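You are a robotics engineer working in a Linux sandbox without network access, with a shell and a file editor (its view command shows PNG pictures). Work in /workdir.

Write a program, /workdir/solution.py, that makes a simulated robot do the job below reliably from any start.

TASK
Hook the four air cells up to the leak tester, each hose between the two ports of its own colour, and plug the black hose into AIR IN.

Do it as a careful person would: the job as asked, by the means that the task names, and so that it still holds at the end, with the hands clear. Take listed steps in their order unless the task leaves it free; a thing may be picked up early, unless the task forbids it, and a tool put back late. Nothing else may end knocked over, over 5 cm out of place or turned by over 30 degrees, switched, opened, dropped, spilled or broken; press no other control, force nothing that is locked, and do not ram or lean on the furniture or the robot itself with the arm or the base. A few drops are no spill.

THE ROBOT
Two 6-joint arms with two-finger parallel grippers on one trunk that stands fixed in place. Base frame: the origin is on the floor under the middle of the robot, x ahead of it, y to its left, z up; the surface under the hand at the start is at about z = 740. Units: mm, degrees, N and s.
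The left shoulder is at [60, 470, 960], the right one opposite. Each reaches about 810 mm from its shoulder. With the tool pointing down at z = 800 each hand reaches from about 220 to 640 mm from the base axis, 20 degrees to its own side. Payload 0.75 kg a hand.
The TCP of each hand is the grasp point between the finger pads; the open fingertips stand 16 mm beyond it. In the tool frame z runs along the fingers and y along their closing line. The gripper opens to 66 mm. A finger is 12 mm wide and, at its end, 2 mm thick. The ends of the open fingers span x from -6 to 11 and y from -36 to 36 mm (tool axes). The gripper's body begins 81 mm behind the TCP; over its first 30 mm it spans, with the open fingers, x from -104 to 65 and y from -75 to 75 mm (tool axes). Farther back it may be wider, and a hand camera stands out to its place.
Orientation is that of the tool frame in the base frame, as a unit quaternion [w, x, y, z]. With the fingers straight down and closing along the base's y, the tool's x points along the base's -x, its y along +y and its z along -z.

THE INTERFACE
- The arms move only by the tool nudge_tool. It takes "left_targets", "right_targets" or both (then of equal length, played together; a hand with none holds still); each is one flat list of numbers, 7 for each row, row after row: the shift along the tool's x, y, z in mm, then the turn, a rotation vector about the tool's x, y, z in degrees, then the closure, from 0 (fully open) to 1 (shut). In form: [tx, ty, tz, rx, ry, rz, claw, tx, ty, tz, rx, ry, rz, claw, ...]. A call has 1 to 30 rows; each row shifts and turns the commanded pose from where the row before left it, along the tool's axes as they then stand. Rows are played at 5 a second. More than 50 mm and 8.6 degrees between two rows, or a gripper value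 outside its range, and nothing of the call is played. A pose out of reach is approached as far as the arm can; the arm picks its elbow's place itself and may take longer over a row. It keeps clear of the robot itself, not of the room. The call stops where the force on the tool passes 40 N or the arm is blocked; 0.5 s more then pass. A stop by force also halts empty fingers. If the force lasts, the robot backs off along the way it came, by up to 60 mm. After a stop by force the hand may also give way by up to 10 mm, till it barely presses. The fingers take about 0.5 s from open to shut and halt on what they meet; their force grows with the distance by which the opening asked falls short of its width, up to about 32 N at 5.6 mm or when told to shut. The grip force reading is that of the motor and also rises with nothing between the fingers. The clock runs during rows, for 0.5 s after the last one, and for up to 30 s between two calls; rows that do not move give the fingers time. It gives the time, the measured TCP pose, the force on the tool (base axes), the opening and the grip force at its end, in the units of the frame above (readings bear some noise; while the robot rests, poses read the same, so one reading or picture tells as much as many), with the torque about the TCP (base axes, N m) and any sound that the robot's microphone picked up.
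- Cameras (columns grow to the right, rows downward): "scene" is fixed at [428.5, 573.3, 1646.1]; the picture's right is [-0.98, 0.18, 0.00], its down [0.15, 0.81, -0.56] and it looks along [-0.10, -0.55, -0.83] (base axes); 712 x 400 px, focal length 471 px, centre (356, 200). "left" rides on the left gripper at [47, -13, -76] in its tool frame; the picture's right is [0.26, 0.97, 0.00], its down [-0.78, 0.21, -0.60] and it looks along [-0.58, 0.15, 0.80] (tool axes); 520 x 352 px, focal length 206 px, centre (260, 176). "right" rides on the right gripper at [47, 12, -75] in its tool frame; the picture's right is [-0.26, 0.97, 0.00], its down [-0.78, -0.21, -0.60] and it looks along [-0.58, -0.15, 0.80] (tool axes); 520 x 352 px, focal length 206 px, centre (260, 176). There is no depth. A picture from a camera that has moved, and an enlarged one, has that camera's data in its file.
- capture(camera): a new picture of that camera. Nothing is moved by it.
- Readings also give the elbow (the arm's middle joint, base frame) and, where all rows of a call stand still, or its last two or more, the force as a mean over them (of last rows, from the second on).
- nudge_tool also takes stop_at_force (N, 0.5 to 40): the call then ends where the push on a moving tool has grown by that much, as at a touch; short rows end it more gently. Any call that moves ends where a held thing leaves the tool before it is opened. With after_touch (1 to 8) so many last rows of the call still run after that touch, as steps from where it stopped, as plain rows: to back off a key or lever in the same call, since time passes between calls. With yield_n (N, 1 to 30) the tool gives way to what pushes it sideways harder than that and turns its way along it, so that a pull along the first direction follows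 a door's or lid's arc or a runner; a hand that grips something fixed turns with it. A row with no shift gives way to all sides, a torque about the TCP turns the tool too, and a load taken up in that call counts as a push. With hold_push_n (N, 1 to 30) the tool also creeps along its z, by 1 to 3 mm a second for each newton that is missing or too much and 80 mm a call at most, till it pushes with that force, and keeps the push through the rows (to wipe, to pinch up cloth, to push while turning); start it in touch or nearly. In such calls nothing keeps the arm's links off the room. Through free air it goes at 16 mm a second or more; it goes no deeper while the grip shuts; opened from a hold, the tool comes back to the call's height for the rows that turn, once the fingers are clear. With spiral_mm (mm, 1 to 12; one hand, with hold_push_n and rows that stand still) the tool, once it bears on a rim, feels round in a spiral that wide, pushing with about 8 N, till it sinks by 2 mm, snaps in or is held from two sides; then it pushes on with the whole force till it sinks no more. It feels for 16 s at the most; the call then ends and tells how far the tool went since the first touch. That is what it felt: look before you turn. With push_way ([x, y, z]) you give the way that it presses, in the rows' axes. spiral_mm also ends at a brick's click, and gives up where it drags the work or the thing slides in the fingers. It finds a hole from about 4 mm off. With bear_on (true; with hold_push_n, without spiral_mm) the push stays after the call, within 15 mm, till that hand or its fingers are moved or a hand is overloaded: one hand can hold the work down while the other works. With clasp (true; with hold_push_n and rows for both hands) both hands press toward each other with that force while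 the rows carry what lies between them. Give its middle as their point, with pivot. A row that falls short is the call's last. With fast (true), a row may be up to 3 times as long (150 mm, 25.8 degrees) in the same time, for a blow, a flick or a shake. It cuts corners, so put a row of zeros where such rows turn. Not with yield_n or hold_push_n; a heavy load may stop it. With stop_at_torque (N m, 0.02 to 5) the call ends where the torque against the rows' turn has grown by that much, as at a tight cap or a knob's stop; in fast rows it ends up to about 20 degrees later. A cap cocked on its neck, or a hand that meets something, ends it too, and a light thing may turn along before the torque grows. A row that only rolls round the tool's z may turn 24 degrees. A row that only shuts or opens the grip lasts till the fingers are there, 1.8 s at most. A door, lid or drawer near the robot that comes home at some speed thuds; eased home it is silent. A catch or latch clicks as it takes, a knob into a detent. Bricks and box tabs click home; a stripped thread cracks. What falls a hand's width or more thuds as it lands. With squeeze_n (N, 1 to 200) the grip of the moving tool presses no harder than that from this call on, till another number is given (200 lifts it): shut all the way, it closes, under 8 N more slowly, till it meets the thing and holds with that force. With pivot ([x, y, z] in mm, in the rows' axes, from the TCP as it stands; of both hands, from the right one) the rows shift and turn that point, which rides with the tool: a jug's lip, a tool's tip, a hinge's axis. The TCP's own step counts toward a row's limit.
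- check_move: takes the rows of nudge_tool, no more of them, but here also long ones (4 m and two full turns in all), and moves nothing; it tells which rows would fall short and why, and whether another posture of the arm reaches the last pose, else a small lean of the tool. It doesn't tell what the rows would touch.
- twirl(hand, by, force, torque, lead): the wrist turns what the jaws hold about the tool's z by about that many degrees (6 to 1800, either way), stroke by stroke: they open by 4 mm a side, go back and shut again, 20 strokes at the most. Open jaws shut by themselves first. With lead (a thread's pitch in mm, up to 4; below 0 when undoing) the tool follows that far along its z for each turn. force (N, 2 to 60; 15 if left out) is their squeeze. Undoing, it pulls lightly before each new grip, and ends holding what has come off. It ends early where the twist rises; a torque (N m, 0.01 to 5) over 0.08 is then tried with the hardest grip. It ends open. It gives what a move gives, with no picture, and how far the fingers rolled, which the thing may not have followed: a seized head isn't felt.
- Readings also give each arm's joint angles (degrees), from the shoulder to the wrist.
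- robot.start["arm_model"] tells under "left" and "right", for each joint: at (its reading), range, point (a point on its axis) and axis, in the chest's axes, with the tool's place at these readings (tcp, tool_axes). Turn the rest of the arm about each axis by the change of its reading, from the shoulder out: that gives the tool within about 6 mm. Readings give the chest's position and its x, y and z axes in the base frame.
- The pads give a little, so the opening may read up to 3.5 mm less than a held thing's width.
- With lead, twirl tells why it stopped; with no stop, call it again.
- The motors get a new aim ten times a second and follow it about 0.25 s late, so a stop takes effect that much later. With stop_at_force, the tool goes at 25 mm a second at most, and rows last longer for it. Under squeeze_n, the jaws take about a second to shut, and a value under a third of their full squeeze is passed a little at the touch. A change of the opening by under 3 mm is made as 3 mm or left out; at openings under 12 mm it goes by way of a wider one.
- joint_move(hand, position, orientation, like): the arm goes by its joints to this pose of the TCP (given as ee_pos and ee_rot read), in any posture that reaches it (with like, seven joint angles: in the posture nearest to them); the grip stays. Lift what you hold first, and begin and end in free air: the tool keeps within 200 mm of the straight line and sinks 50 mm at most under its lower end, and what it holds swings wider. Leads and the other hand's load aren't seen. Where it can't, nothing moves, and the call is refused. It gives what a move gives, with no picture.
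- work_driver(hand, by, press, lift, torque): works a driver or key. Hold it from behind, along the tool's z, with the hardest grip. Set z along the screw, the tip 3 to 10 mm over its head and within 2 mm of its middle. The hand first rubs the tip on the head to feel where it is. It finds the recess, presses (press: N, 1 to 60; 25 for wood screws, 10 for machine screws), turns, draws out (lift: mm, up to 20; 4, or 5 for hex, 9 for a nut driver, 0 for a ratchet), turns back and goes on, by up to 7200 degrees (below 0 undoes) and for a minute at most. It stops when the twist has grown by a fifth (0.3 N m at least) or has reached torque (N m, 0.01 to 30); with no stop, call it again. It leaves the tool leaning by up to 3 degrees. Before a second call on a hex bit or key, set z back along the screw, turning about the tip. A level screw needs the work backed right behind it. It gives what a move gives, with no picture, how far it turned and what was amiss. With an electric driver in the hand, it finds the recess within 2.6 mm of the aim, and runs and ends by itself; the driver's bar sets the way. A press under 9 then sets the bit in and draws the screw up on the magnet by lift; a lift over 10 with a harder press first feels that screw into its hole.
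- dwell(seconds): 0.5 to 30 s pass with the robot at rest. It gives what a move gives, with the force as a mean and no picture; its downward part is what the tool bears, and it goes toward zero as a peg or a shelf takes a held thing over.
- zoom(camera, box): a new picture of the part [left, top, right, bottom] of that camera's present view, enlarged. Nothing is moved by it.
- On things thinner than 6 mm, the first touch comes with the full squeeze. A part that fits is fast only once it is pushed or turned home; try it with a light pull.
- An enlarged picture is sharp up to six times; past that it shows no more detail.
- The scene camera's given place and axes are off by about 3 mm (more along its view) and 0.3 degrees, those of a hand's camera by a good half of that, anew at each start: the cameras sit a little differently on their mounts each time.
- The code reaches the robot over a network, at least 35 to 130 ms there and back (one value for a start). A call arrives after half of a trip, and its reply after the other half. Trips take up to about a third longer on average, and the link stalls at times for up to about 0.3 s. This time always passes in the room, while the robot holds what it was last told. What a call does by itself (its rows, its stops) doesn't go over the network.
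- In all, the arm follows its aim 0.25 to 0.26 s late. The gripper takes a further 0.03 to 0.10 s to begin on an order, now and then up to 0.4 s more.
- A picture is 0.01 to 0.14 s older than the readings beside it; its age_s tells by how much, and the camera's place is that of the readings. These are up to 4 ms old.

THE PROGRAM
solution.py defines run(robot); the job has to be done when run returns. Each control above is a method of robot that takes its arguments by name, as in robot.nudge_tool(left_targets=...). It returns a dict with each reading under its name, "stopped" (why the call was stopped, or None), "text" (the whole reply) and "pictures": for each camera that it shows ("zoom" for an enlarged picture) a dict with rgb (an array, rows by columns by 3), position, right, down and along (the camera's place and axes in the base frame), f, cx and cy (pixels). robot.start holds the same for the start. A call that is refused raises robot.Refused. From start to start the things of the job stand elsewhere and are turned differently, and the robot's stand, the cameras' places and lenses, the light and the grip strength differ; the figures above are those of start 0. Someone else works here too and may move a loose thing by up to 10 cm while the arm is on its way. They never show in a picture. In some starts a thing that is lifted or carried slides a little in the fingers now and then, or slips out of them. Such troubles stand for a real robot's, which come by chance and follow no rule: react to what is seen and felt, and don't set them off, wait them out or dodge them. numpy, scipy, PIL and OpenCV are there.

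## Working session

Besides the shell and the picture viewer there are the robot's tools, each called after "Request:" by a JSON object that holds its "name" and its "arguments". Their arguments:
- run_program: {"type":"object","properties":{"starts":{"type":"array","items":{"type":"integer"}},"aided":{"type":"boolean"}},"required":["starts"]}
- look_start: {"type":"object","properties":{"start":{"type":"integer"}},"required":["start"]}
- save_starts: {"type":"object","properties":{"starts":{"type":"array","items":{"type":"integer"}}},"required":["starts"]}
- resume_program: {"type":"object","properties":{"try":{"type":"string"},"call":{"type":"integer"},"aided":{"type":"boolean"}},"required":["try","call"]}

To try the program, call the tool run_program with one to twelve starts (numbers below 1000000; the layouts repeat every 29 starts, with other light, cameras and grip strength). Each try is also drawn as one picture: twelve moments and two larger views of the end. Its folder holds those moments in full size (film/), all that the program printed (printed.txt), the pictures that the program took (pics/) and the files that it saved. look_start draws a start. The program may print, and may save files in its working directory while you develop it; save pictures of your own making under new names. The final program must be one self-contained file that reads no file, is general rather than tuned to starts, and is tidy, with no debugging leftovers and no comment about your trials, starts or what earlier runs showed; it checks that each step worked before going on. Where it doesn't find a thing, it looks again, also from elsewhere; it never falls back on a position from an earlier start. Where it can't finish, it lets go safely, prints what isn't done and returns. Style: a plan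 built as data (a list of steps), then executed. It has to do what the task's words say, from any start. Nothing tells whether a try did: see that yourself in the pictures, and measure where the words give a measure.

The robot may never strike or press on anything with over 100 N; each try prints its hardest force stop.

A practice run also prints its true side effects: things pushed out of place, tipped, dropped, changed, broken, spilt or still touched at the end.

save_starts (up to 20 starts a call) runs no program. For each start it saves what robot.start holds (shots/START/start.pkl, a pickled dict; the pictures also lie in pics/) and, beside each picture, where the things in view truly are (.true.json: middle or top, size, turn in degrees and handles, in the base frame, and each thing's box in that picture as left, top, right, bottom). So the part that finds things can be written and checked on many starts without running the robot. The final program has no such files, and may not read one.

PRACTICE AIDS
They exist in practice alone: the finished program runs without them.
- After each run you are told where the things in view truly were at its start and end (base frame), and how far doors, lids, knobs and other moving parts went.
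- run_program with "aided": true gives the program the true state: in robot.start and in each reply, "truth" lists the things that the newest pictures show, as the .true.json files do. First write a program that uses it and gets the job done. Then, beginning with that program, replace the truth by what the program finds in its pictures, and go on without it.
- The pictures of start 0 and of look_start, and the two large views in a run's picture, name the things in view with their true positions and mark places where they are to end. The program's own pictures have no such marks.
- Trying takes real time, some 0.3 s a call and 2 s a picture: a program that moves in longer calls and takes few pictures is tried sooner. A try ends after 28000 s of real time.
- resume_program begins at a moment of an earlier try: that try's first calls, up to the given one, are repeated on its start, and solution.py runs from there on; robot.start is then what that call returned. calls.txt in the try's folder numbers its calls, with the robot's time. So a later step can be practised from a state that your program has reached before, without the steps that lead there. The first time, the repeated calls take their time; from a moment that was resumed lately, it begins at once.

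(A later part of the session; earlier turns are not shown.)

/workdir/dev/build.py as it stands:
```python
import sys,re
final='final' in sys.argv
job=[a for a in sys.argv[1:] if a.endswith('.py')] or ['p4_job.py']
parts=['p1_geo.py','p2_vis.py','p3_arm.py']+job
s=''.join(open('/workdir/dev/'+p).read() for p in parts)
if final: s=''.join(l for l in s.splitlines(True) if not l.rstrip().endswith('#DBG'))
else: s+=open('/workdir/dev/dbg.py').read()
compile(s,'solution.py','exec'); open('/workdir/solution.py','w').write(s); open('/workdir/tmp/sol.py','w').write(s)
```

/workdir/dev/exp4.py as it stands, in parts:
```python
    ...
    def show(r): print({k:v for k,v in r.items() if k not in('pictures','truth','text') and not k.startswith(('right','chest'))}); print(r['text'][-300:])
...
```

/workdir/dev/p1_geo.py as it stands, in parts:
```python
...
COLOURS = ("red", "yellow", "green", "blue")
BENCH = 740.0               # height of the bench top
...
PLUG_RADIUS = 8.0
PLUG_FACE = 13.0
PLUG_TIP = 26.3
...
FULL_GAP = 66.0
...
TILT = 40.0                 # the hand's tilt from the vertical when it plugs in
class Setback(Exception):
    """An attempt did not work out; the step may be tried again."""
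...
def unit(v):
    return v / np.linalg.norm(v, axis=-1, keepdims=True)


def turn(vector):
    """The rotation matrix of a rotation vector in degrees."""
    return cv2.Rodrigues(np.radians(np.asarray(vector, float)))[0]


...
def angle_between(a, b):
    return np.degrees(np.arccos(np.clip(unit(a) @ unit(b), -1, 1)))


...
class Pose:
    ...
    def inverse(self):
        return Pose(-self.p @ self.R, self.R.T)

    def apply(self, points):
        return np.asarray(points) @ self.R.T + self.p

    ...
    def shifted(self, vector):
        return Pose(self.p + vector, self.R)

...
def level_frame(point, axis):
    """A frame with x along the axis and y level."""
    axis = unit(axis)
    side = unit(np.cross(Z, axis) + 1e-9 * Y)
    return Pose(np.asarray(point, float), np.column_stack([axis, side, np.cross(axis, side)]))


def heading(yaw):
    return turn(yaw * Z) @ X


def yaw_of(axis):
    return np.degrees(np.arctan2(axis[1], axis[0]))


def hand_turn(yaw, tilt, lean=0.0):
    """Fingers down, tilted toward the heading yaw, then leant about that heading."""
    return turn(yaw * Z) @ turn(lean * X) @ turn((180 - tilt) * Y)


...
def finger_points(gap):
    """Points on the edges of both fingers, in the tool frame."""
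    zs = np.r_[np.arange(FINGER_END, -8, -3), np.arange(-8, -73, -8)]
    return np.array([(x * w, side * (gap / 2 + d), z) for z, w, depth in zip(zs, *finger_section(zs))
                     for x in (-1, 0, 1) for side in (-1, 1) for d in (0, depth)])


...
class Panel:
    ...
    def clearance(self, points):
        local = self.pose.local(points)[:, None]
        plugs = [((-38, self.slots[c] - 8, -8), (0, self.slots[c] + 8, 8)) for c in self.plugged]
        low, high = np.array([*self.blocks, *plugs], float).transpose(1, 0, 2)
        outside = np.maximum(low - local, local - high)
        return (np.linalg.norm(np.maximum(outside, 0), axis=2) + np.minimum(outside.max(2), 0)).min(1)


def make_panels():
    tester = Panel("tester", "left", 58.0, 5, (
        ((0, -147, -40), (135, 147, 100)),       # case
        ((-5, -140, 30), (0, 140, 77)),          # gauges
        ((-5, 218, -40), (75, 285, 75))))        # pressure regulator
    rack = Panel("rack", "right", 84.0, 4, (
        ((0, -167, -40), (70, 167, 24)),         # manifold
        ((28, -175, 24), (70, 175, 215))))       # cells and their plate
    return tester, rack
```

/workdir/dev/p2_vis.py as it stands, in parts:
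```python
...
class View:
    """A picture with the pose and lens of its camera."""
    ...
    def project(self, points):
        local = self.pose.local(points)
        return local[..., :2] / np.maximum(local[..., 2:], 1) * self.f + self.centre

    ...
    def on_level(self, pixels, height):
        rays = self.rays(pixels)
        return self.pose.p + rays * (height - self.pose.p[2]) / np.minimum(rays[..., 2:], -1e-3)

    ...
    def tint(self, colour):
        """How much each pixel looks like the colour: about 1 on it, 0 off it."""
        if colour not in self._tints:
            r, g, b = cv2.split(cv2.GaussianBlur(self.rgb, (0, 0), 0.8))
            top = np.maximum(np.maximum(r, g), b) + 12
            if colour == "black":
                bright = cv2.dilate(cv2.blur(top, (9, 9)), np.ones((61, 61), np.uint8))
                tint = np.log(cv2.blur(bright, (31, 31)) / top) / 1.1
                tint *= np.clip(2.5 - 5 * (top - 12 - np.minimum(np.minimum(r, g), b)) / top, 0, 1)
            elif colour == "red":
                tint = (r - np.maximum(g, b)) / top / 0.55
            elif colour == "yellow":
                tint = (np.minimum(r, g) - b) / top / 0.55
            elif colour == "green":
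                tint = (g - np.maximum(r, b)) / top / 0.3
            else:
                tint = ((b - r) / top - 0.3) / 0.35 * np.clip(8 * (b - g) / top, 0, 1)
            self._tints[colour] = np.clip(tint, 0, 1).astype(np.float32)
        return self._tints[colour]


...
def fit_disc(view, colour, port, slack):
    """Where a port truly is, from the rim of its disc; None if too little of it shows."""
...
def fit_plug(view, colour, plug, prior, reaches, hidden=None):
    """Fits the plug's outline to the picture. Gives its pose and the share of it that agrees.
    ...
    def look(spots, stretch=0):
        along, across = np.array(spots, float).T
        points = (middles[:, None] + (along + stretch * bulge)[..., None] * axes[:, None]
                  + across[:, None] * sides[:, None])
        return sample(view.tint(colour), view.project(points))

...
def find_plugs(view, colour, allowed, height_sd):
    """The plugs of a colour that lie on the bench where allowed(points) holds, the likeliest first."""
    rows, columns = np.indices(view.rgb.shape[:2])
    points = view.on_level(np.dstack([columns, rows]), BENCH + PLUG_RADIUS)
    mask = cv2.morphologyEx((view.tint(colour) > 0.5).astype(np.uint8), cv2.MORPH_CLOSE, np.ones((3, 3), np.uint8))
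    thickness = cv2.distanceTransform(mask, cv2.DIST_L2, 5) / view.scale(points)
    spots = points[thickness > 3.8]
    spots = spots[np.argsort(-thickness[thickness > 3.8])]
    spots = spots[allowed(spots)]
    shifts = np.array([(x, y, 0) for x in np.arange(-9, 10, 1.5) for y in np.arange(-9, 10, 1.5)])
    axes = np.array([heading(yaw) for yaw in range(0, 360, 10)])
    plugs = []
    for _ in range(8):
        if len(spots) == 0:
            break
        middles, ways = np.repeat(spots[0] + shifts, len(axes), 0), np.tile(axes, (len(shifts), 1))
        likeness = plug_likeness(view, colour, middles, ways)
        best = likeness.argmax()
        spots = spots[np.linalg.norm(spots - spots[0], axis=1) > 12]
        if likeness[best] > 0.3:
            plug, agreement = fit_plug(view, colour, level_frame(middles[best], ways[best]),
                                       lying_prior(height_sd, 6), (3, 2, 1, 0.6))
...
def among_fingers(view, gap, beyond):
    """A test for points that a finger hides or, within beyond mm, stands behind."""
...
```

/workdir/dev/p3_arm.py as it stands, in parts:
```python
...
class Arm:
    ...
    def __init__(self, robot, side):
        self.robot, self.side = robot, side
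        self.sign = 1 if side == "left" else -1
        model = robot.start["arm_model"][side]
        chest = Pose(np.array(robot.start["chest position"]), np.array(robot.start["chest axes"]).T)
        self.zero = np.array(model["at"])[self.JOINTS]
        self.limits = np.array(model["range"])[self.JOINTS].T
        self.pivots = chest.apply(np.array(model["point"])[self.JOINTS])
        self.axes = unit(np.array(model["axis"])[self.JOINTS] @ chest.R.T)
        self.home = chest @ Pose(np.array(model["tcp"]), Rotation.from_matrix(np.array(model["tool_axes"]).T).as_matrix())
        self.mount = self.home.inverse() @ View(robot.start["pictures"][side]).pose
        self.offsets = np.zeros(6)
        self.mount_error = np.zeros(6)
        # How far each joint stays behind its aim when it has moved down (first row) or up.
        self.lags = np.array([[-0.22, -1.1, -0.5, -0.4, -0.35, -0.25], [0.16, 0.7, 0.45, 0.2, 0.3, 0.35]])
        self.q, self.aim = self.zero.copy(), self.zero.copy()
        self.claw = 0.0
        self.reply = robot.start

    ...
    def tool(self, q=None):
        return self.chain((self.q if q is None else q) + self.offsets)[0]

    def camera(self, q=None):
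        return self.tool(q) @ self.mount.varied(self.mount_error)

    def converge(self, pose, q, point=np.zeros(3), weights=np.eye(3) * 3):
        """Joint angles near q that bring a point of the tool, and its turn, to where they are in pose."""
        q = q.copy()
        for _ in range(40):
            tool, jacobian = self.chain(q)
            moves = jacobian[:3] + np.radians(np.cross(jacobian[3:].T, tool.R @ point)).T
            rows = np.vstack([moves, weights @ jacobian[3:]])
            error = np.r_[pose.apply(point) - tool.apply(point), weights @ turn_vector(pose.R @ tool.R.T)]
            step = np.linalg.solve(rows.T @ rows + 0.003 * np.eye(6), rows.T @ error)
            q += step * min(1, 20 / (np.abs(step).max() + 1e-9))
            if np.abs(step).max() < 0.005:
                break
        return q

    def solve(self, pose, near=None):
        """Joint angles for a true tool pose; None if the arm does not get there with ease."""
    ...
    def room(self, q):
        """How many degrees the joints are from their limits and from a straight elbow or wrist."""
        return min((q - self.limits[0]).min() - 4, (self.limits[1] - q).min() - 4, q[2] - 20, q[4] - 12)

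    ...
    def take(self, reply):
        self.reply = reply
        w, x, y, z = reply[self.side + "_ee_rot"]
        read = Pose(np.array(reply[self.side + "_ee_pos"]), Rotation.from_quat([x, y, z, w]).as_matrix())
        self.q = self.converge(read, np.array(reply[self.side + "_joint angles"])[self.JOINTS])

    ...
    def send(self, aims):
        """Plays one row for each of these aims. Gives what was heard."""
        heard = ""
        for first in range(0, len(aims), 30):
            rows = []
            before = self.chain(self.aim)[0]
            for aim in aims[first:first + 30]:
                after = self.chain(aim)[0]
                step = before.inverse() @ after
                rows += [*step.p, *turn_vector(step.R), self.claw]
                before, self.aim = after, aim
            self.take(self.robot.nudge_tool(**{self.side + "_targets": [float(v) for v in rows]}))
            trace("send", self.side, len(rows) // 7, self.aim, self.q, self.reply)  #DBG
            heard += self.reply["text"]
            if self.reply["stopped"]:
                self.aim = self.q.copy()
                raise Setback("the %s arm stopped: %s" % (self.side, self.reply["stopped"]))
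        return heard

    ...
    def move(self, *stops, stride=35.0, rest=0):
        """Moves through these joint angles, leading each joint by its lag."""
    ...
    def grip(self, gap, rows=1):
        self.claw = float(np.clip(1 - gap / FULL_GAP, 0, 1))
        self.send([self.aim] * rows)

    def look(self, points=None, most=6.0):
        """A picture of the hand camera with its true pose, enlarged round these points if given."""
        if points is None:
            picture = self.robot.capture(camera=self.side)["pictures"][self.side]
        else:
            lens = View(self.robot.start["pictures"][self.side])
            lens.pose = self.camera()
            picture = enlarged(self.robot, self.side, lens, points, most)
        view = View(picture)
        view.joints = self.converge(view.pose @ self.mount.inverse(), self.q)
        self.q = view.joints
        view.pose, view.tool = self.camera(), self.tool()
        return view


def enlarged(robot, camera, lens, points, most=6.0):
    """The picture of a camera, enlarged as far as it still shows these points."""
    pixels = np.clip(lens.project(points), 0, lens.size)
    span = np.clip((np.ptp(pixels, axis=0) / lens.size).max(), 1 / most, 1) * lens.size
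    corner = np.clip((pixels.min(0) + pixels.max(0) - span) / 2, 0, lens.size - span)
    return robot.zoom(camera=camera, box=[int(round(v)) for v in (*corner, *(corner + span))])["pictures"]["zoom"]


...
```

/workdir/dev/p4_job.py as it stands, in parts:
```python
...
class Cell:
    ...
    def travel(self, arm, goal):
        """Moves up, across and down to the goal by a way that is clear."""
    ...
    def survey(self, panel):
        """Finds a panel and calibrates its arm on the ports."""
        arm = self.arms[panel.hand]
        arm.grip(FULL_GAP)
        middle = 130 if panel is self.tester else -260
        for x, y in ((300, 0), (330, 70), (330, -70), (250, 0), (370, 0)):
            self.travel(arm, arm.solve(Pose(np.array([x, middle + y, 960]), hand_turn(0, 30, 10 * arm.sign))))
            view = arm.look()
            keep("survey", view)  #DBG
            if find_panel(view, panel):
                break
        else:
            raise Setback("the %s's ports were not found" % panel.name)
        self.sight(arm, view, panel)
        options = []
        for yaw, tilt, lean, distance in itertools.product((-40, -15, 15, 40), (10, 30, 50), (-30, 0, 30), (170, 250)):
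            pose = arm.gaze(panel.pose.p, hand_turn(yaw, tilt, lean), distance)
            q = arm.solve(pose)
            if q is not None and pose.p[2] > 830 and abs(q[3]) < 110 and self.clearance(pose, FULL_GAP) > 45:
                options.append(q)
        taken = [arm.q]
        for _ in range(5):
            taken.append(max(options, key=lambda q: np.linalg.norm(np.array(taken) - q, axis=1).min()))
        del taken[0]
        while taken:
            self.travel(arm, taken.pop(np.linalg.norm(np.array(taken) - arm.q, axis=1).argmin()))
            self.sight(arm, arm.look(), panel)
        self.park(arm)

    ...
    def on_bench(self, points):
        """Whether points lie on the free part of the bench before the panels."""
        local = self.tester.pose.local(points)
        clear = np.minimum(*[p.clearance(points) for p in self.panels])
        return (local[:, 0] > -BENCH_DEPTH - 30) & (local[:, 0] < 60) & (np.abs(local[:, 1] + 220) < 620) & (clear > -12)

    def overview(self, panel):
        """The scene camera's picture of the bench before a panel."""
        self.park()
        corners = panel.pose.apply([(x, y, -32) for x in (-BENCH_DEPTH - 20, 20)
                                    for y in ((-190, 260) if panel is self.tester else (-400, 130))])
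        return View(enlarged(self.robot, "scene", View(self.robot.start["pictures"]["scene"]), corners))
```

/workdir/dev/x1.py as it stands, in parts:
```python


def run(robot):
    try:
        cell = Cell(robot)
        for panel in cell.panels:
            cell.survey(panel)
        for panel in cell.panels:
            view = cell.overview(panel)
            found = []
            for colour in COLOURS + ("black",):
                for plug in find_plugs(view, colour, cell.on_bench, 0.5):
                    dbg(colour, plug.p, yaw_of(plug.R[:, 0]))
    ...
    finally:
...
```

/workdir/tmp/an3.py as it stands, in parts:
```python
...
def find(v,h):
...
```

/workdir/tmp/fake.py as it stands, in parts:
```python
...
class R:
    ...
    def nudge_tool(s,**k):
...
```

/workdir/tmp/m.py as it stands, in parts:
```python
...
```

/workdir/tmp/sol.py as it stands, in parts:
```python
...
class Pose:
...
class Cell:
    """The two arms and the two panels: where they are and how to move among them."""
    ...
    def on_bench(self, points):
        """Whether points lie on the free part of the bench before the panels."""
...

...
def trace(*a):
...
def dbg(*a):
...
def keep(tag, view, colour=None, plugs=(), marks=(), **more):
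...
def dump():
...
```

View /workdir/tmp/a.png

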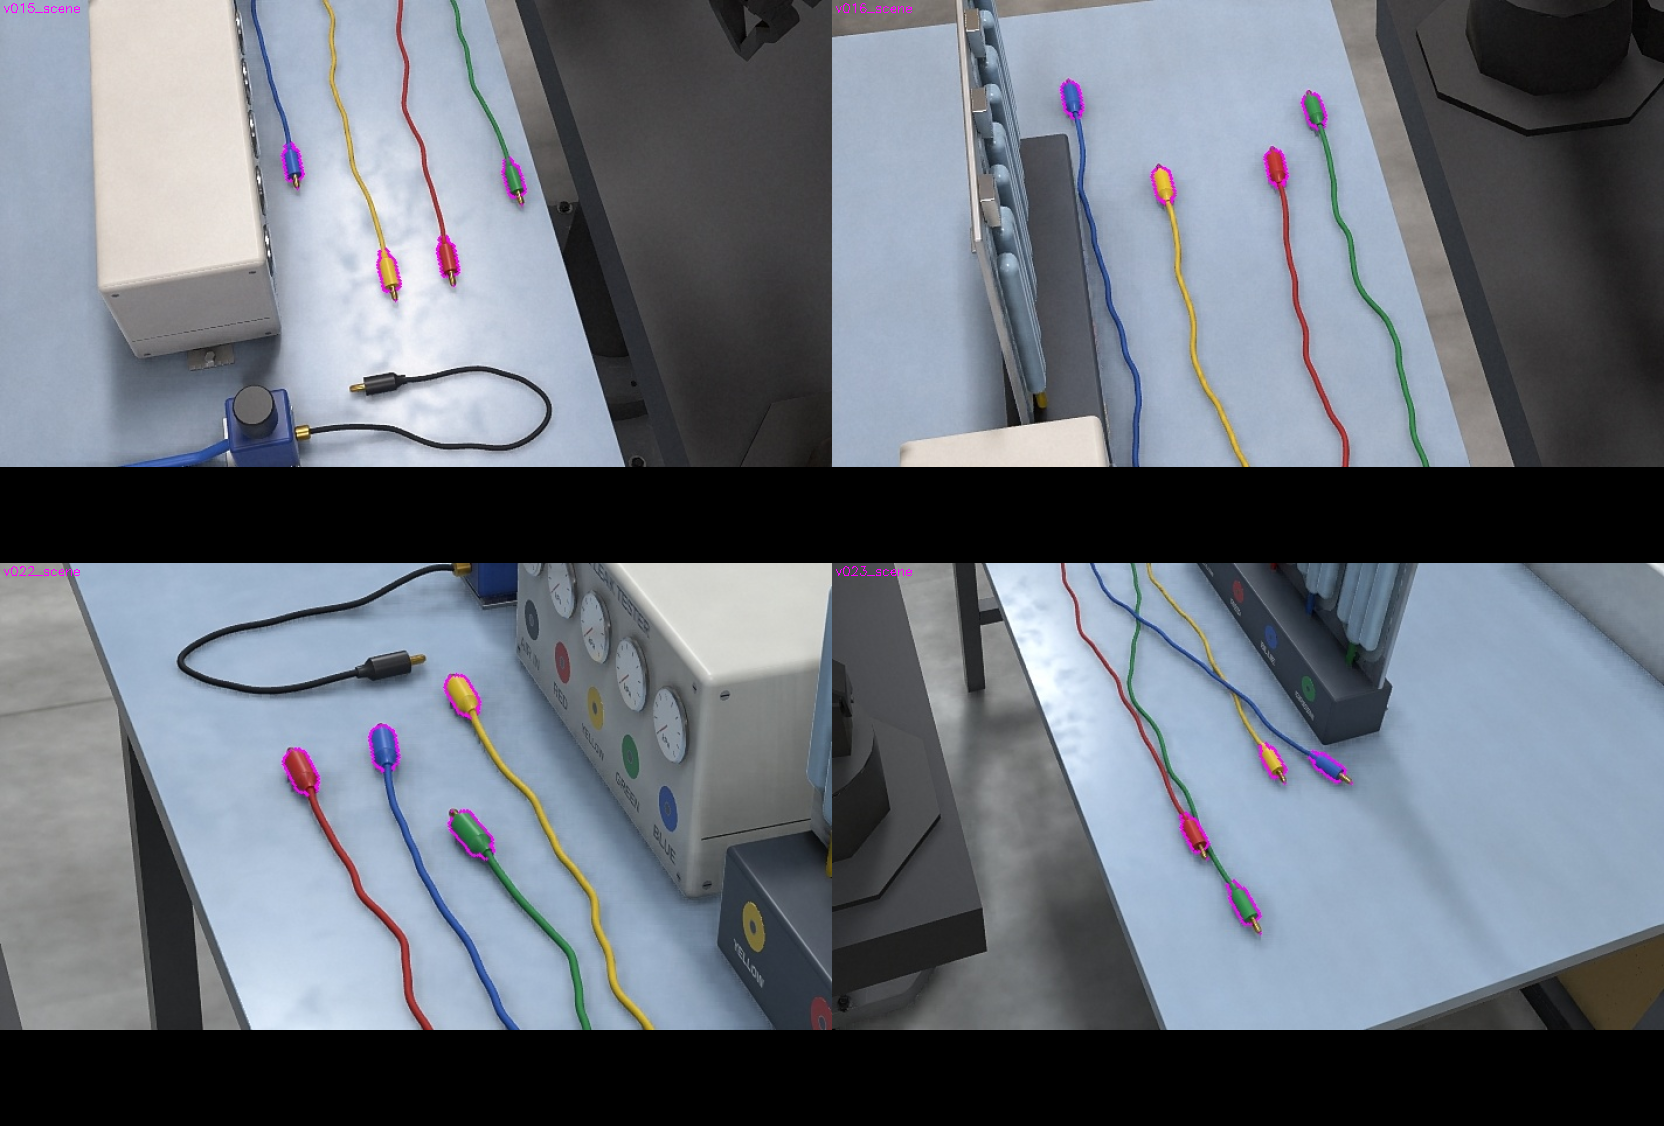

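```bash
cd /workdir && sed -i 's/if abs(area \/ (np.pi \* short \* long \/ 4) - 1) < 0.1 and short > 0.3 \* long:/if abs(np.pi * short * long \/ 4 \/ area - 1) < 0.1 and short > 0.3 * long:/' dev/p2_vis.py && python3 dev/build.py p4_job.py x1.py && cat > tmp/lib.py <<'E'
import sol
from sol import *
sol.keep=lambda *a,**k:None; sol.dbg=lambda *a:None
class Rb:
    def __init__(s,st): s.start=st
def start(n): return pickle.load(open(f'/workdir/shots/{n}/start.pkl','rb'))
def load(run): return pickle.load(open(f'/workdir/runs/{run}/trace.pkl','rb'))
def mkview(d):
    p,R=d['pose']
    v=View(dict(rgb=d['rgb'],f=d['f'],cx=d['centre'][0]+.5,cy=d['centre'][1]+.5,position=p,right=R[:,0],down=R[:,1],along=R[:,2]))
    v.tool=d['tool'] and Pose(*d['tool']); v.joints=d['joints']; return v
def views(T,tag=''): return [(e[1],e[2],mkview(e[3]),e[3]) for e in T if e[0]=='view' and e[2].startswith(tag)]
def mkcell(T):
    c=Cell(Rb(start(0))); e=[e for e in T if e[0]=='state'][-1]
    for a,(o,m) in zip(c.arms.values(),e[1]): a.offsets,a.mount_error=o,m
    for P,(p,R,s) in zip(c.panels,e[2]): P.pose,P.slots=Pose(p,R),s
    return c
E
cat > tmp/t6.py <<'E'
from lib import *
ims=[]
for run in ('009_start0','009_start26'):
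    T=load(run); c=mkcell(T); v=views(T,'scene')[0][2]
    ims.append(np.hstack([v.tint('black')*255,255*c.on_bench(v.on_level(np.dstack(np.indices((400,712))[::-1]),748).reshape(-1,3)).reshape(400,712)*(.5+.5*v.tint('black'))]))
cv2.imwrite('a.png',np.vstack(ims))
E
cd tmp; python3 t6.py
```

```text
[ WARN:0@1.004] global loadsave.cpp:1063 imwrite_ Unsupported depth image for selected encoder is fallbacked to CV_8U.
```

View /workdir/tmp/a.png

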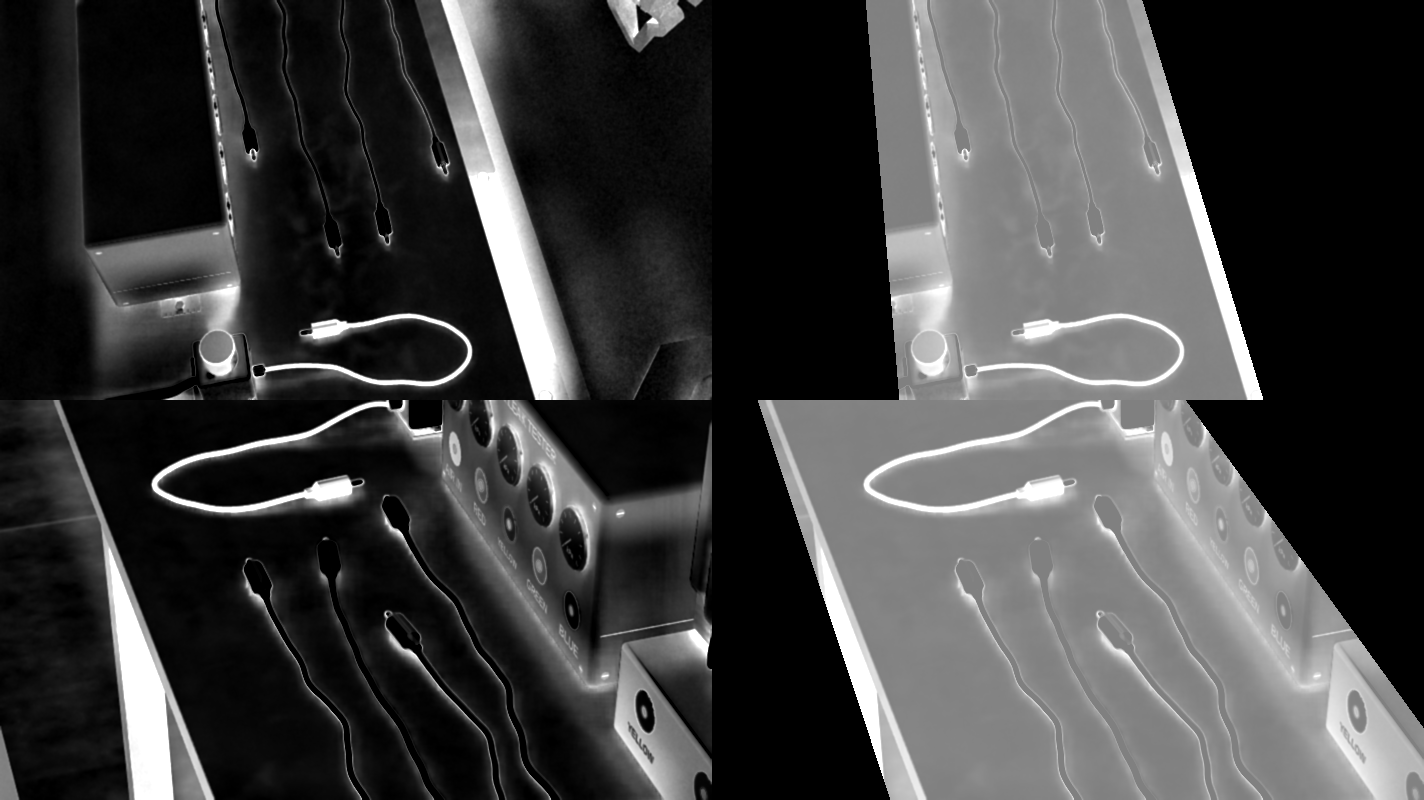

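```bash
cd /workdir && python3 - <<'E'
p='/workdir/dev/p2_vis.py'; s=open(p).read()
s=s.replace("tint = np.log(cv2.blur(bright, (31, 31)) / top) / 1.1","tint = (np.log(cv2.blur(bright, (31, 31)) / top) - 0.25) / 0.85")
s=s.replace('''    spots = points[thickness > 3.8]
    spots = spots[np.argsort(-thickness[thickness > 3.8])]
    spots = spots[allowed(spots)]
''','''    ridge = (thickness > 3.8) & (thickness < 14) & (thickness > 0.9 * cv2.dilate(thickness, np.ones((9, 9), np.uint8)))
    spots = points[ridge][np.argsort(np.abs(thickness[ridge] - PLUG_RADIUS - 1))]
    spots = spots[allowed(spots)]
''').replace("for _ in range(8):\n        if len(spots)","for _ in range(14):\n        if len(spots)")
open(p,'w').write(s)
p='/workdir/dev/p1_geo.py'; s=open(p).read()
s=s.replace("-147, -40)","-147, -99)").replace("218, -40)","218, -99)").replace("-167, -40)","-167, -99)")
open(p,'w').write(s)
p='/workdir/dev/p4_job.py'; s=open(p).read()
a=s.index("        middle = 130 if"); b=s.index("            view = arm.look()\n")
s=s[:a]+'''        middle = 100 if panel is self.tester else self.tester.pose.p[1] - 350
        for x, y, tilt in ((310, 0, 42), (360, 0, 42), (330, 70, 48), (330, -70, 48), (260, 0, 35)):
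            self.travel(arm, arm.solve(Pose(np.array([x, middle + y, 970]), hand_turn(0, tilt, 10 * arm.sign))))
'''+s[b:]
s=s.replace('''            if q is not None and pose.p[2] > 830 and abs(q[3]) < 110 and self.clearance(pose, FULL_GAP) > 45:
                options.append(q)
''','''            if q is not None and pose.p[2] > 830 and abs(q[3]) < 110 and self.clearance(pose, FULL_GAP) > 45:
                pixels = arm.lens(q).project([panel.port(colour).p for colour in COLOURS])
                if ((pixels > 18) & (pixels < [500, 100])).all(1).sum() >= 3:
                    options.append(q)
''')
s=s.replace("itertools.product((-40, -15, 15, 40), (10, 30, 50), (-30, 0, 30), (170, 250))","itertools.product((-35, -12, 12, 35), (10, 30, 50), (-30, 0, 30), (170, 260))")
s=s.replace("(clear > -12)","(clear > -6)")
s+='''

# ------------------------------------------------------------ plug handling

@dataclass(eq=False)
class Grasp:
    """A way to take a lying plug by its sides, with the fingertips on the bench."""
    arm: Arm
    tilt: float
    lean: float = 0.0
    gap: float = 30.0

    def pose(self, plug):
        hand = hand_turn(yaw_of(plug.R[:, 0]), self.tilt, self.lean)
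        height = BENCH - (finger_points(self.gap) @ hand[2]).min()
        return Pose(plug.p + hand[:, 2] * (height - plug.p[2]) / hand[2, 2], hand)


def around(point, radius):
    return point + radius * np.vstack([np.eye(3), -np.eye(3)])


def inspect(cell, grasp, colour, plug):
    """Hovers over a plug and measures it with the hand camera until the hand is lined up."""
    arm = grasp.arm
    for attempt in range(4):
        goal = arm.solve(grasp.pose(plug).shifted(32 * Z))
        if goal is None:
            raise Setback("the %s plug is out of reach" % colour)
        arm.claw = 1 - grasp.gap / FULL_GAP
        if attempt == 0:
            cell.travel(arm, goal)
        else:
            arm.move(goal)
        view = arm.look(around(plug.p, 45))
        seen = find_plugs(view, colour, lambda points: np.linalg.norm(points - plug.p, axis=1) < 45, 2.0)
        keep("hover", view, colour, seen)  #DBG
        if not seen:
            raise Setback("the %s plug is not where it was seen" % colour)
        before, plug = plug, seen[0]
        dbg("hover", plug.p, yaw_of(plug.R[:, 0]), "was", before.p, yaw_of(before.R[:, 0]), "err", arm.tool().p - arm.tool(goal).p)  #DBG
        if np.linalg.norm(plug.p - before.p) < 10 and angle_between(plug.R[:, 0], before.R[:, 0]) < 10:
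            return plug
    raise Setback("the %s plug could not be measured" % colour)


def pick(cell, grasp, colour, plug):
    """Takes a plug off the bench. Gives its expected pose in the tool frame."""
    arm = grasp.arm
    pose = grasp.pose(plug)
    stops = [arm.solve(pose.shifted(height * Z), arm.q) for height in (28, 12, -2, 60)]
    if any(stop is None for stop in stops):
        raise Setback("the %s plug is out of reach" % colour)
    arm.move(*stops[:2], stride=20)
    dbg("above", arm.tool().p - arm.tool(stops[1]).p)  #DBG
    arm.move(stops[2], stride=8)
    dbg("down", arm.tool().p - pose.p, arm.reply[arm.side + "_force"])  #DBG
    arm.grip(0)
    held = arm.tool().inverse() @ plug
    dbg("shut", arm.tool().p - pose.p, arm.gap, held.p)  #DBG
    arm.move(stops[3], stride=20)
    if not 12 < arm.gap < 17:
        raise Setback("the %s plug is not in the fingers" % colour)
    return level_in_hand(held)


def level_in_hand(held):
    """The pose that the finger pads force on a plug: centred, and parallel to them."""
    axis = unit(held.R[:, 0] * [1, 0, 1])
    return Pose(held.p * [1, 0, 1], np.column_stack([axis, Y, np.cross(axis, Y)]))


def measure_held(arm, colour, held):
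    """Measures the plug in the fingers. Gives its pose in the tool frame."""
    view = arm.look(around(arm.tool().apply(held.p), 22))
    hidden = among_fingers(view, 2 * PLUG_RADIUS, 60 if colour == "black" else 0)

    def prior(pose):
        local = view.tool.inverse() @ pose
        return [*((local.p - held.p) / [4, 1.2, 4]), np.degrees(local.R[1, 0]) / 2,
                np.degrees(local.R[:, 0] @ held.R[:, 2]) / 10]

    plug, agreement = fit_plug(view, colour, view.tool @ held, prior, (4, 2.5, 1.5, 0.8, 0.5), hidden)
    local = view.tool.inverse() @ plug
    keep("held", view, colour, [plug], held=held)  #DBG
    dbg("held", agreement, local.p, "yaw", np.degrees(local.R[1, 0]), "tilt", np.degrees(np.arcsin(local.R[2, 0])), "gap", arm.gap)  #DBG
    return local


def plugging_pose(port, held, roll):
    """The tool pose that has the held plug home in the port, rolled about the port's axis."""
    side = unit(Y - held.R[:, 0] * held.R[1, 0])
    plug = Pose(held.p, np.column_stack([held.R[:, 0], side, np.cross(held.R[:, 0], side)]))
    return port @ Pose(-PLUG_FACE * X, turn(roll * X)) @ plug.inverse()


def best_roll(cell, arm, port, held):
    """The roll about the port's axis that leaves the arm most at ease; None if none will do."""
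    options = []
    for roll in (0, 12, -12, 24, -24, 36, -36):
        pose = plugging_pose(port, held, roll)
        qs = [arm.solve(pose @ Pose(shift, np.eye(3))) for shift in (np.zeros(3), np.array([-12, 0, -60]))]
        if all(q is not None and abs(q[3]) < 125 for q in qs) and cell.clearance(pose, 26) > 1:
            options.append((min(25, *[arm.room(q) for q in qs]) - 0.2 * abs(roll), roll))
    return max(options)[1] if options else None
'''
open(p,'w').write(s)
p='/workdir/dev/p3_arm.py'; s=open(p).read()
s=s.replace('''    def converge(''','''    def lens(self, q=None):
        """A stand-in for the hand camera's view, to tell where things would show."""
        self._lens.pose = self.camera(q)
        return self._lens

    def converge(''',1)
s=s.replace('''        self.mount = self.home.inverse() @ View(robot.start["pictures"][side]).pose
''','''        self._lens = View(robot.start["pictures"][side])
        self.mount = self.home.inverse() @ self._lens.pose
''')
s=s.replace('''            lens = View(self.robot.start["pictures"][self.side])
            lens.pose = self.camera()
            picture = enlarged(self.robot, self.side, lens, points, most)
''','''            picture = enlarged(self.robot, self.side, self.lens(), points, most)
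''')
open(p,'w').write(s)
E
cat > dev/x1.py <<'E'


def raw(arm, rows, **k):
    r = arm.robot.nudge_tool(**{arm.side + "_targets": [float(v) for row in rows for v in (*row, 0, 0, 0, arm.claw)]}, **k)
    arm.take(r)
    t = r["text"]
    dbg("RAW", k, "|", t[:t.find("time")][:400], "|", t[t.rfind("chest axes"):][60:], r["stopped"], r[arm.side + "_force"], r["time"])
    return r


def try_plug(cell, panel, colour, variant):
    arm = cell.arms[panel.hand]
    view = cell.overview(panel)
    seen = find_plugs(view, colour, cell.on_bench, 0.5)
    keep("scene", view, colour, seen)
    grasp = Grasp(arm, TILT)
    plug = inspect(cell, grasp, colour, seen[0])
    held = pick(cell, grasp, colour, plug)
    port = panel.port(colour)
    roll = best_roll(cell, arm, port, held)
    dbg("roll", roll)
    home = plugging_pose(port, held, roll)
    way, up = port.R[:, 0], port.R @ turn(roll * X) @ Z
    cell.travel(arm, arm.solve(home.shifted(-35 * way + 55 * up + (22 if panel is cell.tester else -22) * Y)))
    held = measure_held(arm, colour, held)
    view = arm.look(around(port.p, 30))
    disc = fit_disc(view, colour, port, 6)
    keep("port", view, colour, marks=[port.p] + ([disc.p] if disc else []))
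    dbg("port", None if disc is None else disc.p - port.p)
    port = disc or port
    home = plugging_pose(port, held, roll)
    tip = lambda: port.local(arm.tool().apply(held.apply(PLUG_TIP * X)))
    arm.move(arm.solve(home.shifted(-30 * way + 12 * up), arm.q), arm.solve(home.shifted(-22 * way), arm.q), stride=15)
    held = measure_held(arm, colour, held)
    home = plugging_pose(port, held, roll)
    goal = arm.solve(home.shifted(-16 * way), arm.q)
    for i in range(5):
        arm.move(goal, rest=1)
        dbg("align", tip(), "e", arm.q - goal, "lag", arm.aim - arm.q)
    if variant == 0:
        for d in (-12, -8, -4, 0, 4, 8, 12, 16, 20):
            goal = arm.solve(home.shifted(d * way), arm.q)
            heard = arm.send([goal + arm.lags.mean(0) + np.sign(goal - arm.q) * np.ptp(arm.lags, axis=0) / 2])
            dbg("push", d, tip(), arm.reply[arm.side + "_force"], "click" in heard)
    else:
        w = [float(v) for v in arm.tool().R.T @ way]
        raw(arm, [np.zeros(3)] * 10, hold_push_n=25, push_way=w, **({"spiral_mm": 4} if variant == 2 else {}))
        dbg("tip", tip())
        arm.aim = arm.q.copy()
    measure_held(arm, colour, held)
    keep("side", View(enlarged(cell.robot, "scene", View(cell.robot.start["pictures"]["scene"]), around(port.p, 40))))
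    arm.grip(26)
    dbg("open", tip())
    arm.move(arm.solve(home.shifted(-8 * way + 45 * up), arm.q), stride=15)
    view = arm.look(around(port.p - 15 * way, 35))
    keep("done", view, colour, [port @ Pose(-PLUG_FACE * X, np.eye(3))], port=port)
    panel.plugged.add(colour)


def run(robot):
    try:
        cell = Cell(robot)
        for panel in cell.panels:
            cell.survey(panel)
        trace("state", [(a.offsets, a.mount_error) for a in cell.arms.values()], [(p.pose.p, p.pose.R, p.slots) for p in cell.panels])
        for panel, colour, variant in ((cell.tester, "yellow", 0), (cell.tester, "red", 1), (cell.rack, "yellow", 2), (cell.tester, "black", 0)):
            try:
                dbg("=====", panel.name, colour, variant)
                try_plug(cell, panel, colour, variant)
            except Setback as e:
                dbg("SETBACK", e)
                cell.arms[panel.hand].grip(30)
    finally:
        dump()
E
python3 dev/build.py p4_job.py x1.py && cat > tmp/t6.py <<'E'
from lib import *
for run in ('009_start0','009_start26'):
    T=load(run); c=mkcell(T); v=views(T,'scene')[0][2]
    for col in COLOURS+('black',):
        t0=time.time(); print(col,[(p.p,yaw_of(p.R[:,0]).round()) for p in find_plugs(v,col,c.on_bench,.5)],round(time.time()-t0,2))
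    g=Grasp(c.arms['left'],40); pl=level_frame([300,200,748],heading(90)); held=level_in_hand(g.pose(pl).inverse()@pl); print(held.p,held.R)
    for P in c.panels: print([(k,[best_roll(c,a,P.port(k),held) for a in c.arms.values()]) for k in P.slots])
    print(plugging_pose(c.tester.port('red'),held,0).R-hand_turn(0,40))
E
cd tmp; python3 t6.py
```

```text
red [(array([301.75, 159.47, 748.  ]), np.float64(89.0))] 0.16
yellow [(array([357.79, 163.96, 748.02]), np.float64(93.0))] 0.11
green [(array([221.77,  88.93, 748.02]), np.float64(93.0))] 0.09
blue [(array([429.74,  33.38, 748.01]), np.float64(92.0))] 0.09
black [(array([383.54, 264.05, 748.  ]), np.float64(1.0))] 0.22
[ 0.    0.   10.59] [[-0.77  0.   -0.64]
 [ 0.    1.    0.  ]
 [ 0.64  0.   -0.77]]
[('black', [12, None]), ('red', [12, 36]), ('yellow', [0, 24]), ('green', [-12, 12]), ('blue', [-24, 0])]
[('yellow', [None, -12]), ('red', [None, -12]), ('blue', [None, -24]), ('green', [None, -24])]
[[ 0.  0. -0.]
 [ 0. -0. -0.]
 [ 0.  0.  0.]]
red [(array([381.96,  94.88, 747.99]), np.float64(90.0))] 0.15
yellow [(array([505.12, 150.79, 747.98]), np.float64(89.0))] 0.25
green [(array([461.01,  -0.71, 748.  ]), np.float64(98.0))] 0.15
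blue [(array([438.65, 105.29, 747.99]), np.float64(79.0))] 0.15
black [(array([470.23, 200.95, 748.  ]), np.float64(8.0)), (array([283.07, 107.11, 748.01]), np.float64(82.0)), (array([280.3 ,  89.44, 748.  ]), np.float64(82.0)), (array([285.23, 125.63, 748.  ]), np.float64(83.0))] 0.89
[ 0.    0.   10.59] [[-0.77  0.   -0.64]
 [ 0.    1.    0.  ]
 [ 0.64  0.   -0.77]]
[('black', [12, None]), ('red', [0, None]), ('yellow', [-12, 24]), ('green', [-24, 24]), ('blue', [-36, 12])]
[('yellow', [None, -12]), ('red', [None, -12]), ('blue', [None, -24]), ('green', [None, -36])]
[[ 0.    0.02 -0.  ]
 [ 0.01 -0.   -0.01]
 [ 0.    0.    0.  ]]
```

Request:
{"name": "run_program", "arguments": {"starts": [25,20]}}

```text
start 25: the program ran to its end; ended at 154 s after 110 calls; force stops 4, the hardest at 48 N; side effects: none; picture: runs/010_start25/film.png
truly, at the start (base frame, mm): green hose middle [238.0, -28.0, 743.0]; green hose plug middle [238.0, 290.0, 748.0], turned 3.0 degrees; green hose plug middle [234.0, -347.0, 748.0], turned -4.0 degrees; red hose middle [283.0, -47.0, 743.0]; red hose plug middle [296.0, 271.0, 748.0], turned 11.0 degrees; red hose plug middle [267.0, -365.0, 748.0], turned -11.0 degrees; blue hose middle [332.0, -122.0, 743.0]; blue hose plug middle [341.0, 196.0, 748.0], turned -1.0 degrees; blue hose plug middle [318.0, -440.0, 748.0], turned -3.0 degrees; yellow hose middle [409.0, -48.0, 743.0]; yellow hose plug middle [397.0, 270.0, 748.0], turned 5.0 degrees; yellow hose plug middle [417.0, -366.0, 748.0], turned -2.0 degrees; black hose middle [340.0, 372.0, 746.0]; black hose plug middle [414.0, 326.0, 748.0], turned 48.0 degrees
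truly, at the end (base frame, mm): green hose middle [238.0, -28.0, 743.0]; green hose plug middle [238.0, 290.0, 748.0], turned 3.0 degrees; green hose plug middle [234.0, -347.0, 748.0], turned -4.0 degrees; red hose middle [293.0, -7.0, 747.0]; red hose plug middle [422.0, 263.0, 750.0], turned -161.0 degrees; red hose plug middle [270.0, -316.0, 748.0], turned -174.0 degrees; blue hose middle [321.0, -119.0, 743.0]; blue hose plug middle [342.0, 197.0, 748.0], turned 177.0 degrees; blue hose plug middle [319.0, -436.0, 748.0], turned -169.0 degrees; yellow hose middle [365.0, 25.0, 754.0]; yellow hose plug middle [391.0, 301.0, 748.0], turned 9.0 degrees; yellow hose plug middle [449.0, -79.0, 786.0], turned -103.0 degrees; black hose middle [360.0, 329.0, 755.0]; black hose plug middle [449.0, 271.0, 784.0], turned 86.0 degrees

start 20: the program ran to its end; ended at 152 s after 106 calls; force stops 3, the hardest at 40 N; side effects: none; picture: runs/010_start20/film.png
truly, at the start (base frame, mm): green hose middle [245.0, -5.0, 743.0]; green hose plug middle [230.0, 313.0, 748.0], turned 5.0 degrees; green hose plug middle [256.0, -323.0, 748.0], turned -1.0 degrees; red hose middle [303.0, -12.0, 743.0]; red hose plug middle [301.0, 307.0, 748.0], turned 13.0 degrees; red hose plug middle [302.0, -330.0, 748.0], turned -8.0 degrees; blue hose middle [353.0, -100.0, 743.0]; blue hose plug middle [333.0, 218.0, 748.0], turned 5.0 degrees; blue hose plug middle [368.0, -418.0, 748.0], turned 2.0 degrees; yellow hose middle [410.0, -38.0, 743.0]; yellow hose plug middle [381.0, 279.0, 748.0], turned 8.0 degrees; yellow hose plug middle [434.0, -356.0, 748.0], turned 1.0 degrees; black hose middle [340.0, 424.0, 746.0]; black hose plug middle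 [413.0, 380.0, 748.0], turned 51.0 degrees
truly, at the end (base frame, mm): green hose middle [235.0, -4.0, 743.0]; green hose plug middle [257.0, -322.0, 748.0], turned -2.0 degrees; red hose middle [284.0, 50.0, 751.0]; red hose plug middle [453.0, 262.0, 785.0], turned 94.0 degrees; red hose plug middle [298.0, -243.0, 748.0], turned -157.0 degrees; blue hose middle [353.0, -100.0, 743.0]; blue hose plug middle [334.0, 218.0, 748.0], turned 10.0 degrees; blue hose plug middle [369.0, -418.0, 748.0], turned -1.0 degrees; yellow hose middle [308.0, 42.0, 755.0]; yellow hose plug middle [445.0, 205.0, 783.0], turned 54.0 degrees; yellow hose plug middle [448.0, -29.0, 785.0], turned -78.0 degrees; black hose middle [340.0, 424.0, 746.0]; black hose plug middle [413.0, 380.0, 748.0], turned 51.0 degrees
```

```bash
cd /workdir
grep -v -e pic -e '^cal' runs/010_start20/dbg.txt | cut -c1-420
```

```text
===== tester yellow 0
hover [376.77 274.34 743.78] 94.53 was [378.48 274.12 748.03] 95.22 err [-0.15 -1.56  1.18]
above [1.31 0.68 0.14]
down [ 0.86 -1.15 -2.93] [-8.0, 8.8, 5.7]
shut [ 1.06 -1.84 -3.14] 14.30 [-3.6   0.86 14.91]
roll 12
held 0.98 [-3.55 -0.72 14.97] yaw 0.13 tilt 39.00 gap 14.30
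port [ 0.36  0.63 -0.46]
held 0.69 [-3.56 -0.72 14.95] yaw 0.23 tilt 38.94 gap 14.30
align [-2.33 -1.75 -0.15] e [-0.03  0.04 -0.27  0.41 -0.22 -0.68] lag [-0.1   0.5   0.13 -0.78 -0.16  0.48]
align [-1.88  0.19  0.75] e [ 0.03  0.07 -0.16 -0.09  0.34 -0.19] lag [ 0.1  -1.35  0.63 -0.43 -0.02  0.51]
align [-3.42  0.56 -0.87] e [ 0.05  0.08  0.09 -0.02  0.05  0.21] lag [-0.13 -1.35  0.44  0.01 -0.35  0.18]
align [-3.15  0.85 -0.88] e [-0.05  0.03  0.05  0.24 -0.03 -0.13] lag [-0.06 -1.31 -0.1  -0.34 -0.29  0.11]
align [-2.83  1.18  0.22] e [-0.04 -0.06  0.05  0.18  0.16 -0.16] lag [ 0.17 -1.06 -0.11 -0.66 -0.02  0.47]
push -12 [ 0.21 -0.01 -0.19] [-7.2, 7.0, 5.5] False
push -8 [ 1.87  0.05 -0.58] [-10.1, 7.7, 6.2] False
push -4 [ 3.36  0.06 -2.15] [-14.5, 9.7, 6.9] False
push 0 [ 4.59  0.19 -3.94] [-24.2, 15.8, 11.4] False
push 4 [ 5.49  0.25 -6.31] [-28.7, 17.0, 12.9] False
SETBACK the left arm stopped: stopped in row 1 (left hand): the force on the tool passed its limit at 40 N (the readings are from after the stop); the commanded pose is now the measured one
===== tester red 1
hover [296.18 303.59 744.14] 89.82 was [297.72 302.54 748.01] 90.30 err [1.84 1.38 2.61]
above [1.63 1.31 1.85]
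down [ 0.16  1.87 -0.68] [-4.7, 6.5, 7.2]
shut [ 0.34  1.46 -1.58] 14.30 [ 0.11  0.42 13.47]
roll 24
held 0.81 [-0.22 -0.56 13.31] yaw 0.44 tilt 39.17 gap 14.30
port [ 1.08  0.76 -0.42]
held 0.62 [-0.26 -0.56 13.33] yaw 0.35 tilt 38.94 gap 14.30
align [-4.    0.7  -1.53] e [ 0.06  0.07  0.37 -0.43 -0.14  0.13] lag [-0.04  0.92 -0.5   0.49  0.17 -0.21]
align [-3.33  0.93 -1.1 ] e [-0.04  0.06  0.19 -0.13 -0.06 -0.34] lag [ 0.04 -1.1  -0.45  0.18  0.36  0.22]
align [-1.83  0.15  0.54] e [-0.07  0.03 -0.23  0.24  0.19 -0.58] lag [ 0.12 -1.08 -0.1  -0.13  0.14  0.8 ]
align [-1.55  0.03  0.97] e [-0.02  0.03 -0.1  -0.29  0.18  0.36] lag [ 0.07 -0.93  0.27  0.15 -0.1  -0.14]
align [-1.68  0.12  0.81] e [-0.02  0.06 -0.15 -0.12  0.23  0.05] lag [ 0.06 -0.95  0.36  0.14 -0.15 -0.05]
RAW {'hold_push_n': 25, 'push_way': [-0.775988270760192, 0.003430016677754808, 0.6307380865466151]} |  | .0002, 0.0, 1.0]]
heard: snap
stops so far: 2, the hardest at 40 N
stopped in row 10 (left hand): the force on the tool passed its limit at 40 N (the readings are from after the stop); the commanded pose is now the measured one stopped in row 10 (left hand): the force on the tool passed its limit at 40 N (the readings are from after the stop); the commanded pose is now the measured one [-2.1, 1.0, 2.6] 99.70
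tip [12.43 -0.5   0.13]
held 0.47 [ 0.14 -0.67 12.65] yaw 0.08 tilt 40.05 gap 14.30
open [12.43 -0.5   0.13]
===== rack yellow 2
hover [ 430.34 -335.26  743.69] -84.58 was [ 430.79 -330.69  747.99] -83.40 err [-1.29  4.4  -0.38]
above [-3.51  5.94  2.39]
down [-4.79  7.88  1.29] [-25.8, -3.7, 22.2]
shut [-0.18  7.5   1.42] 14.30 [-5.03 -0.66 22.07]
roll 0
held 0.98 [-5.15 -0.58 21.83] yaw 0.94 tilt 39.95 gap 14.30
port [-0.57  0.    0.28]
held 0.73 [-5.07 -0.54 21.55] yaw 0.99 tilt 39.93 gap 14.30
align [-2.61 -2.11 -1.47] e [-0.08  0.16 -0.14  0.39  0.45 -0.54] lag [-0.15 -1.44 -0.07 -0.36 -0.14  0.29]
align [-2.48  0.87 -0.22] e [ 0.05  0.13 -0.11 -0.22  0.   -0.31] lag [ 0.11 -1.41  0.5  -0.44 -0.47  0.31]
align [-2.55  1.09 -0.64] e [-0.02  0.11 -0.13  0.07 -0.19 -0.29] lag [-0.18 -1.39  0.52 -0.18 -0.    0.4 ]
align [-2.22  1.02 -0.15] e [-0.03  0.08 -0.11 -0.07 -0.17 -0.2 ] lag [ 0.1  -1.36  0.49 -0.51  0.32  0.31]
align [-3.13 -1.09 -1.1 ] e [-0.01  0.1  -0.09  0.36  0.25 -0.15] lag [ 0.1  -1.37  0.47 -0.49 -0.09  0.33]
RAW {'hold_push_n': 25, 'push_way': [-0.7690603915438057, 0.022032257664323728, 0.6387963582478933], 'spiral_mm': 4} |  | 1, -0.0001, 1.0]]
stops so far: 3, the hardest at 40 N
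stopped in row 10 (right hand): the force on the tool passed its limit at 40 N (the readings are from after the stop); the commanded pose is now the measured one stopped in row 10 (right hand): the force on the tool passed its limit at 40 N (the readings are from after the stop); the commanded pose is now the measured one [1.0, 3.5, 2.2] 135.40
tip [ 9.41  2.6  -0.96]
held 0.50 [-4.23 -1.5  20.96] yaw -3.64 tilt 37.41 gap 14.60
open [10.5   2.5   0.17]
===== tester black 0
hover [411.02 376.56 742.1 ] -2.49 was [408.71 377.84 748.  ] -1.90 err [ 2.28  0.6  -2.29]
SETBACK the black plug is out of reach
```

```bash
cd /workdir && python3 tmp/m.py tmp/a.png 6 0.6 $(ls runs/010_start20/v*.jpg | grep -v -e cal -e survey -e scene)
```

```text
(no output)
```

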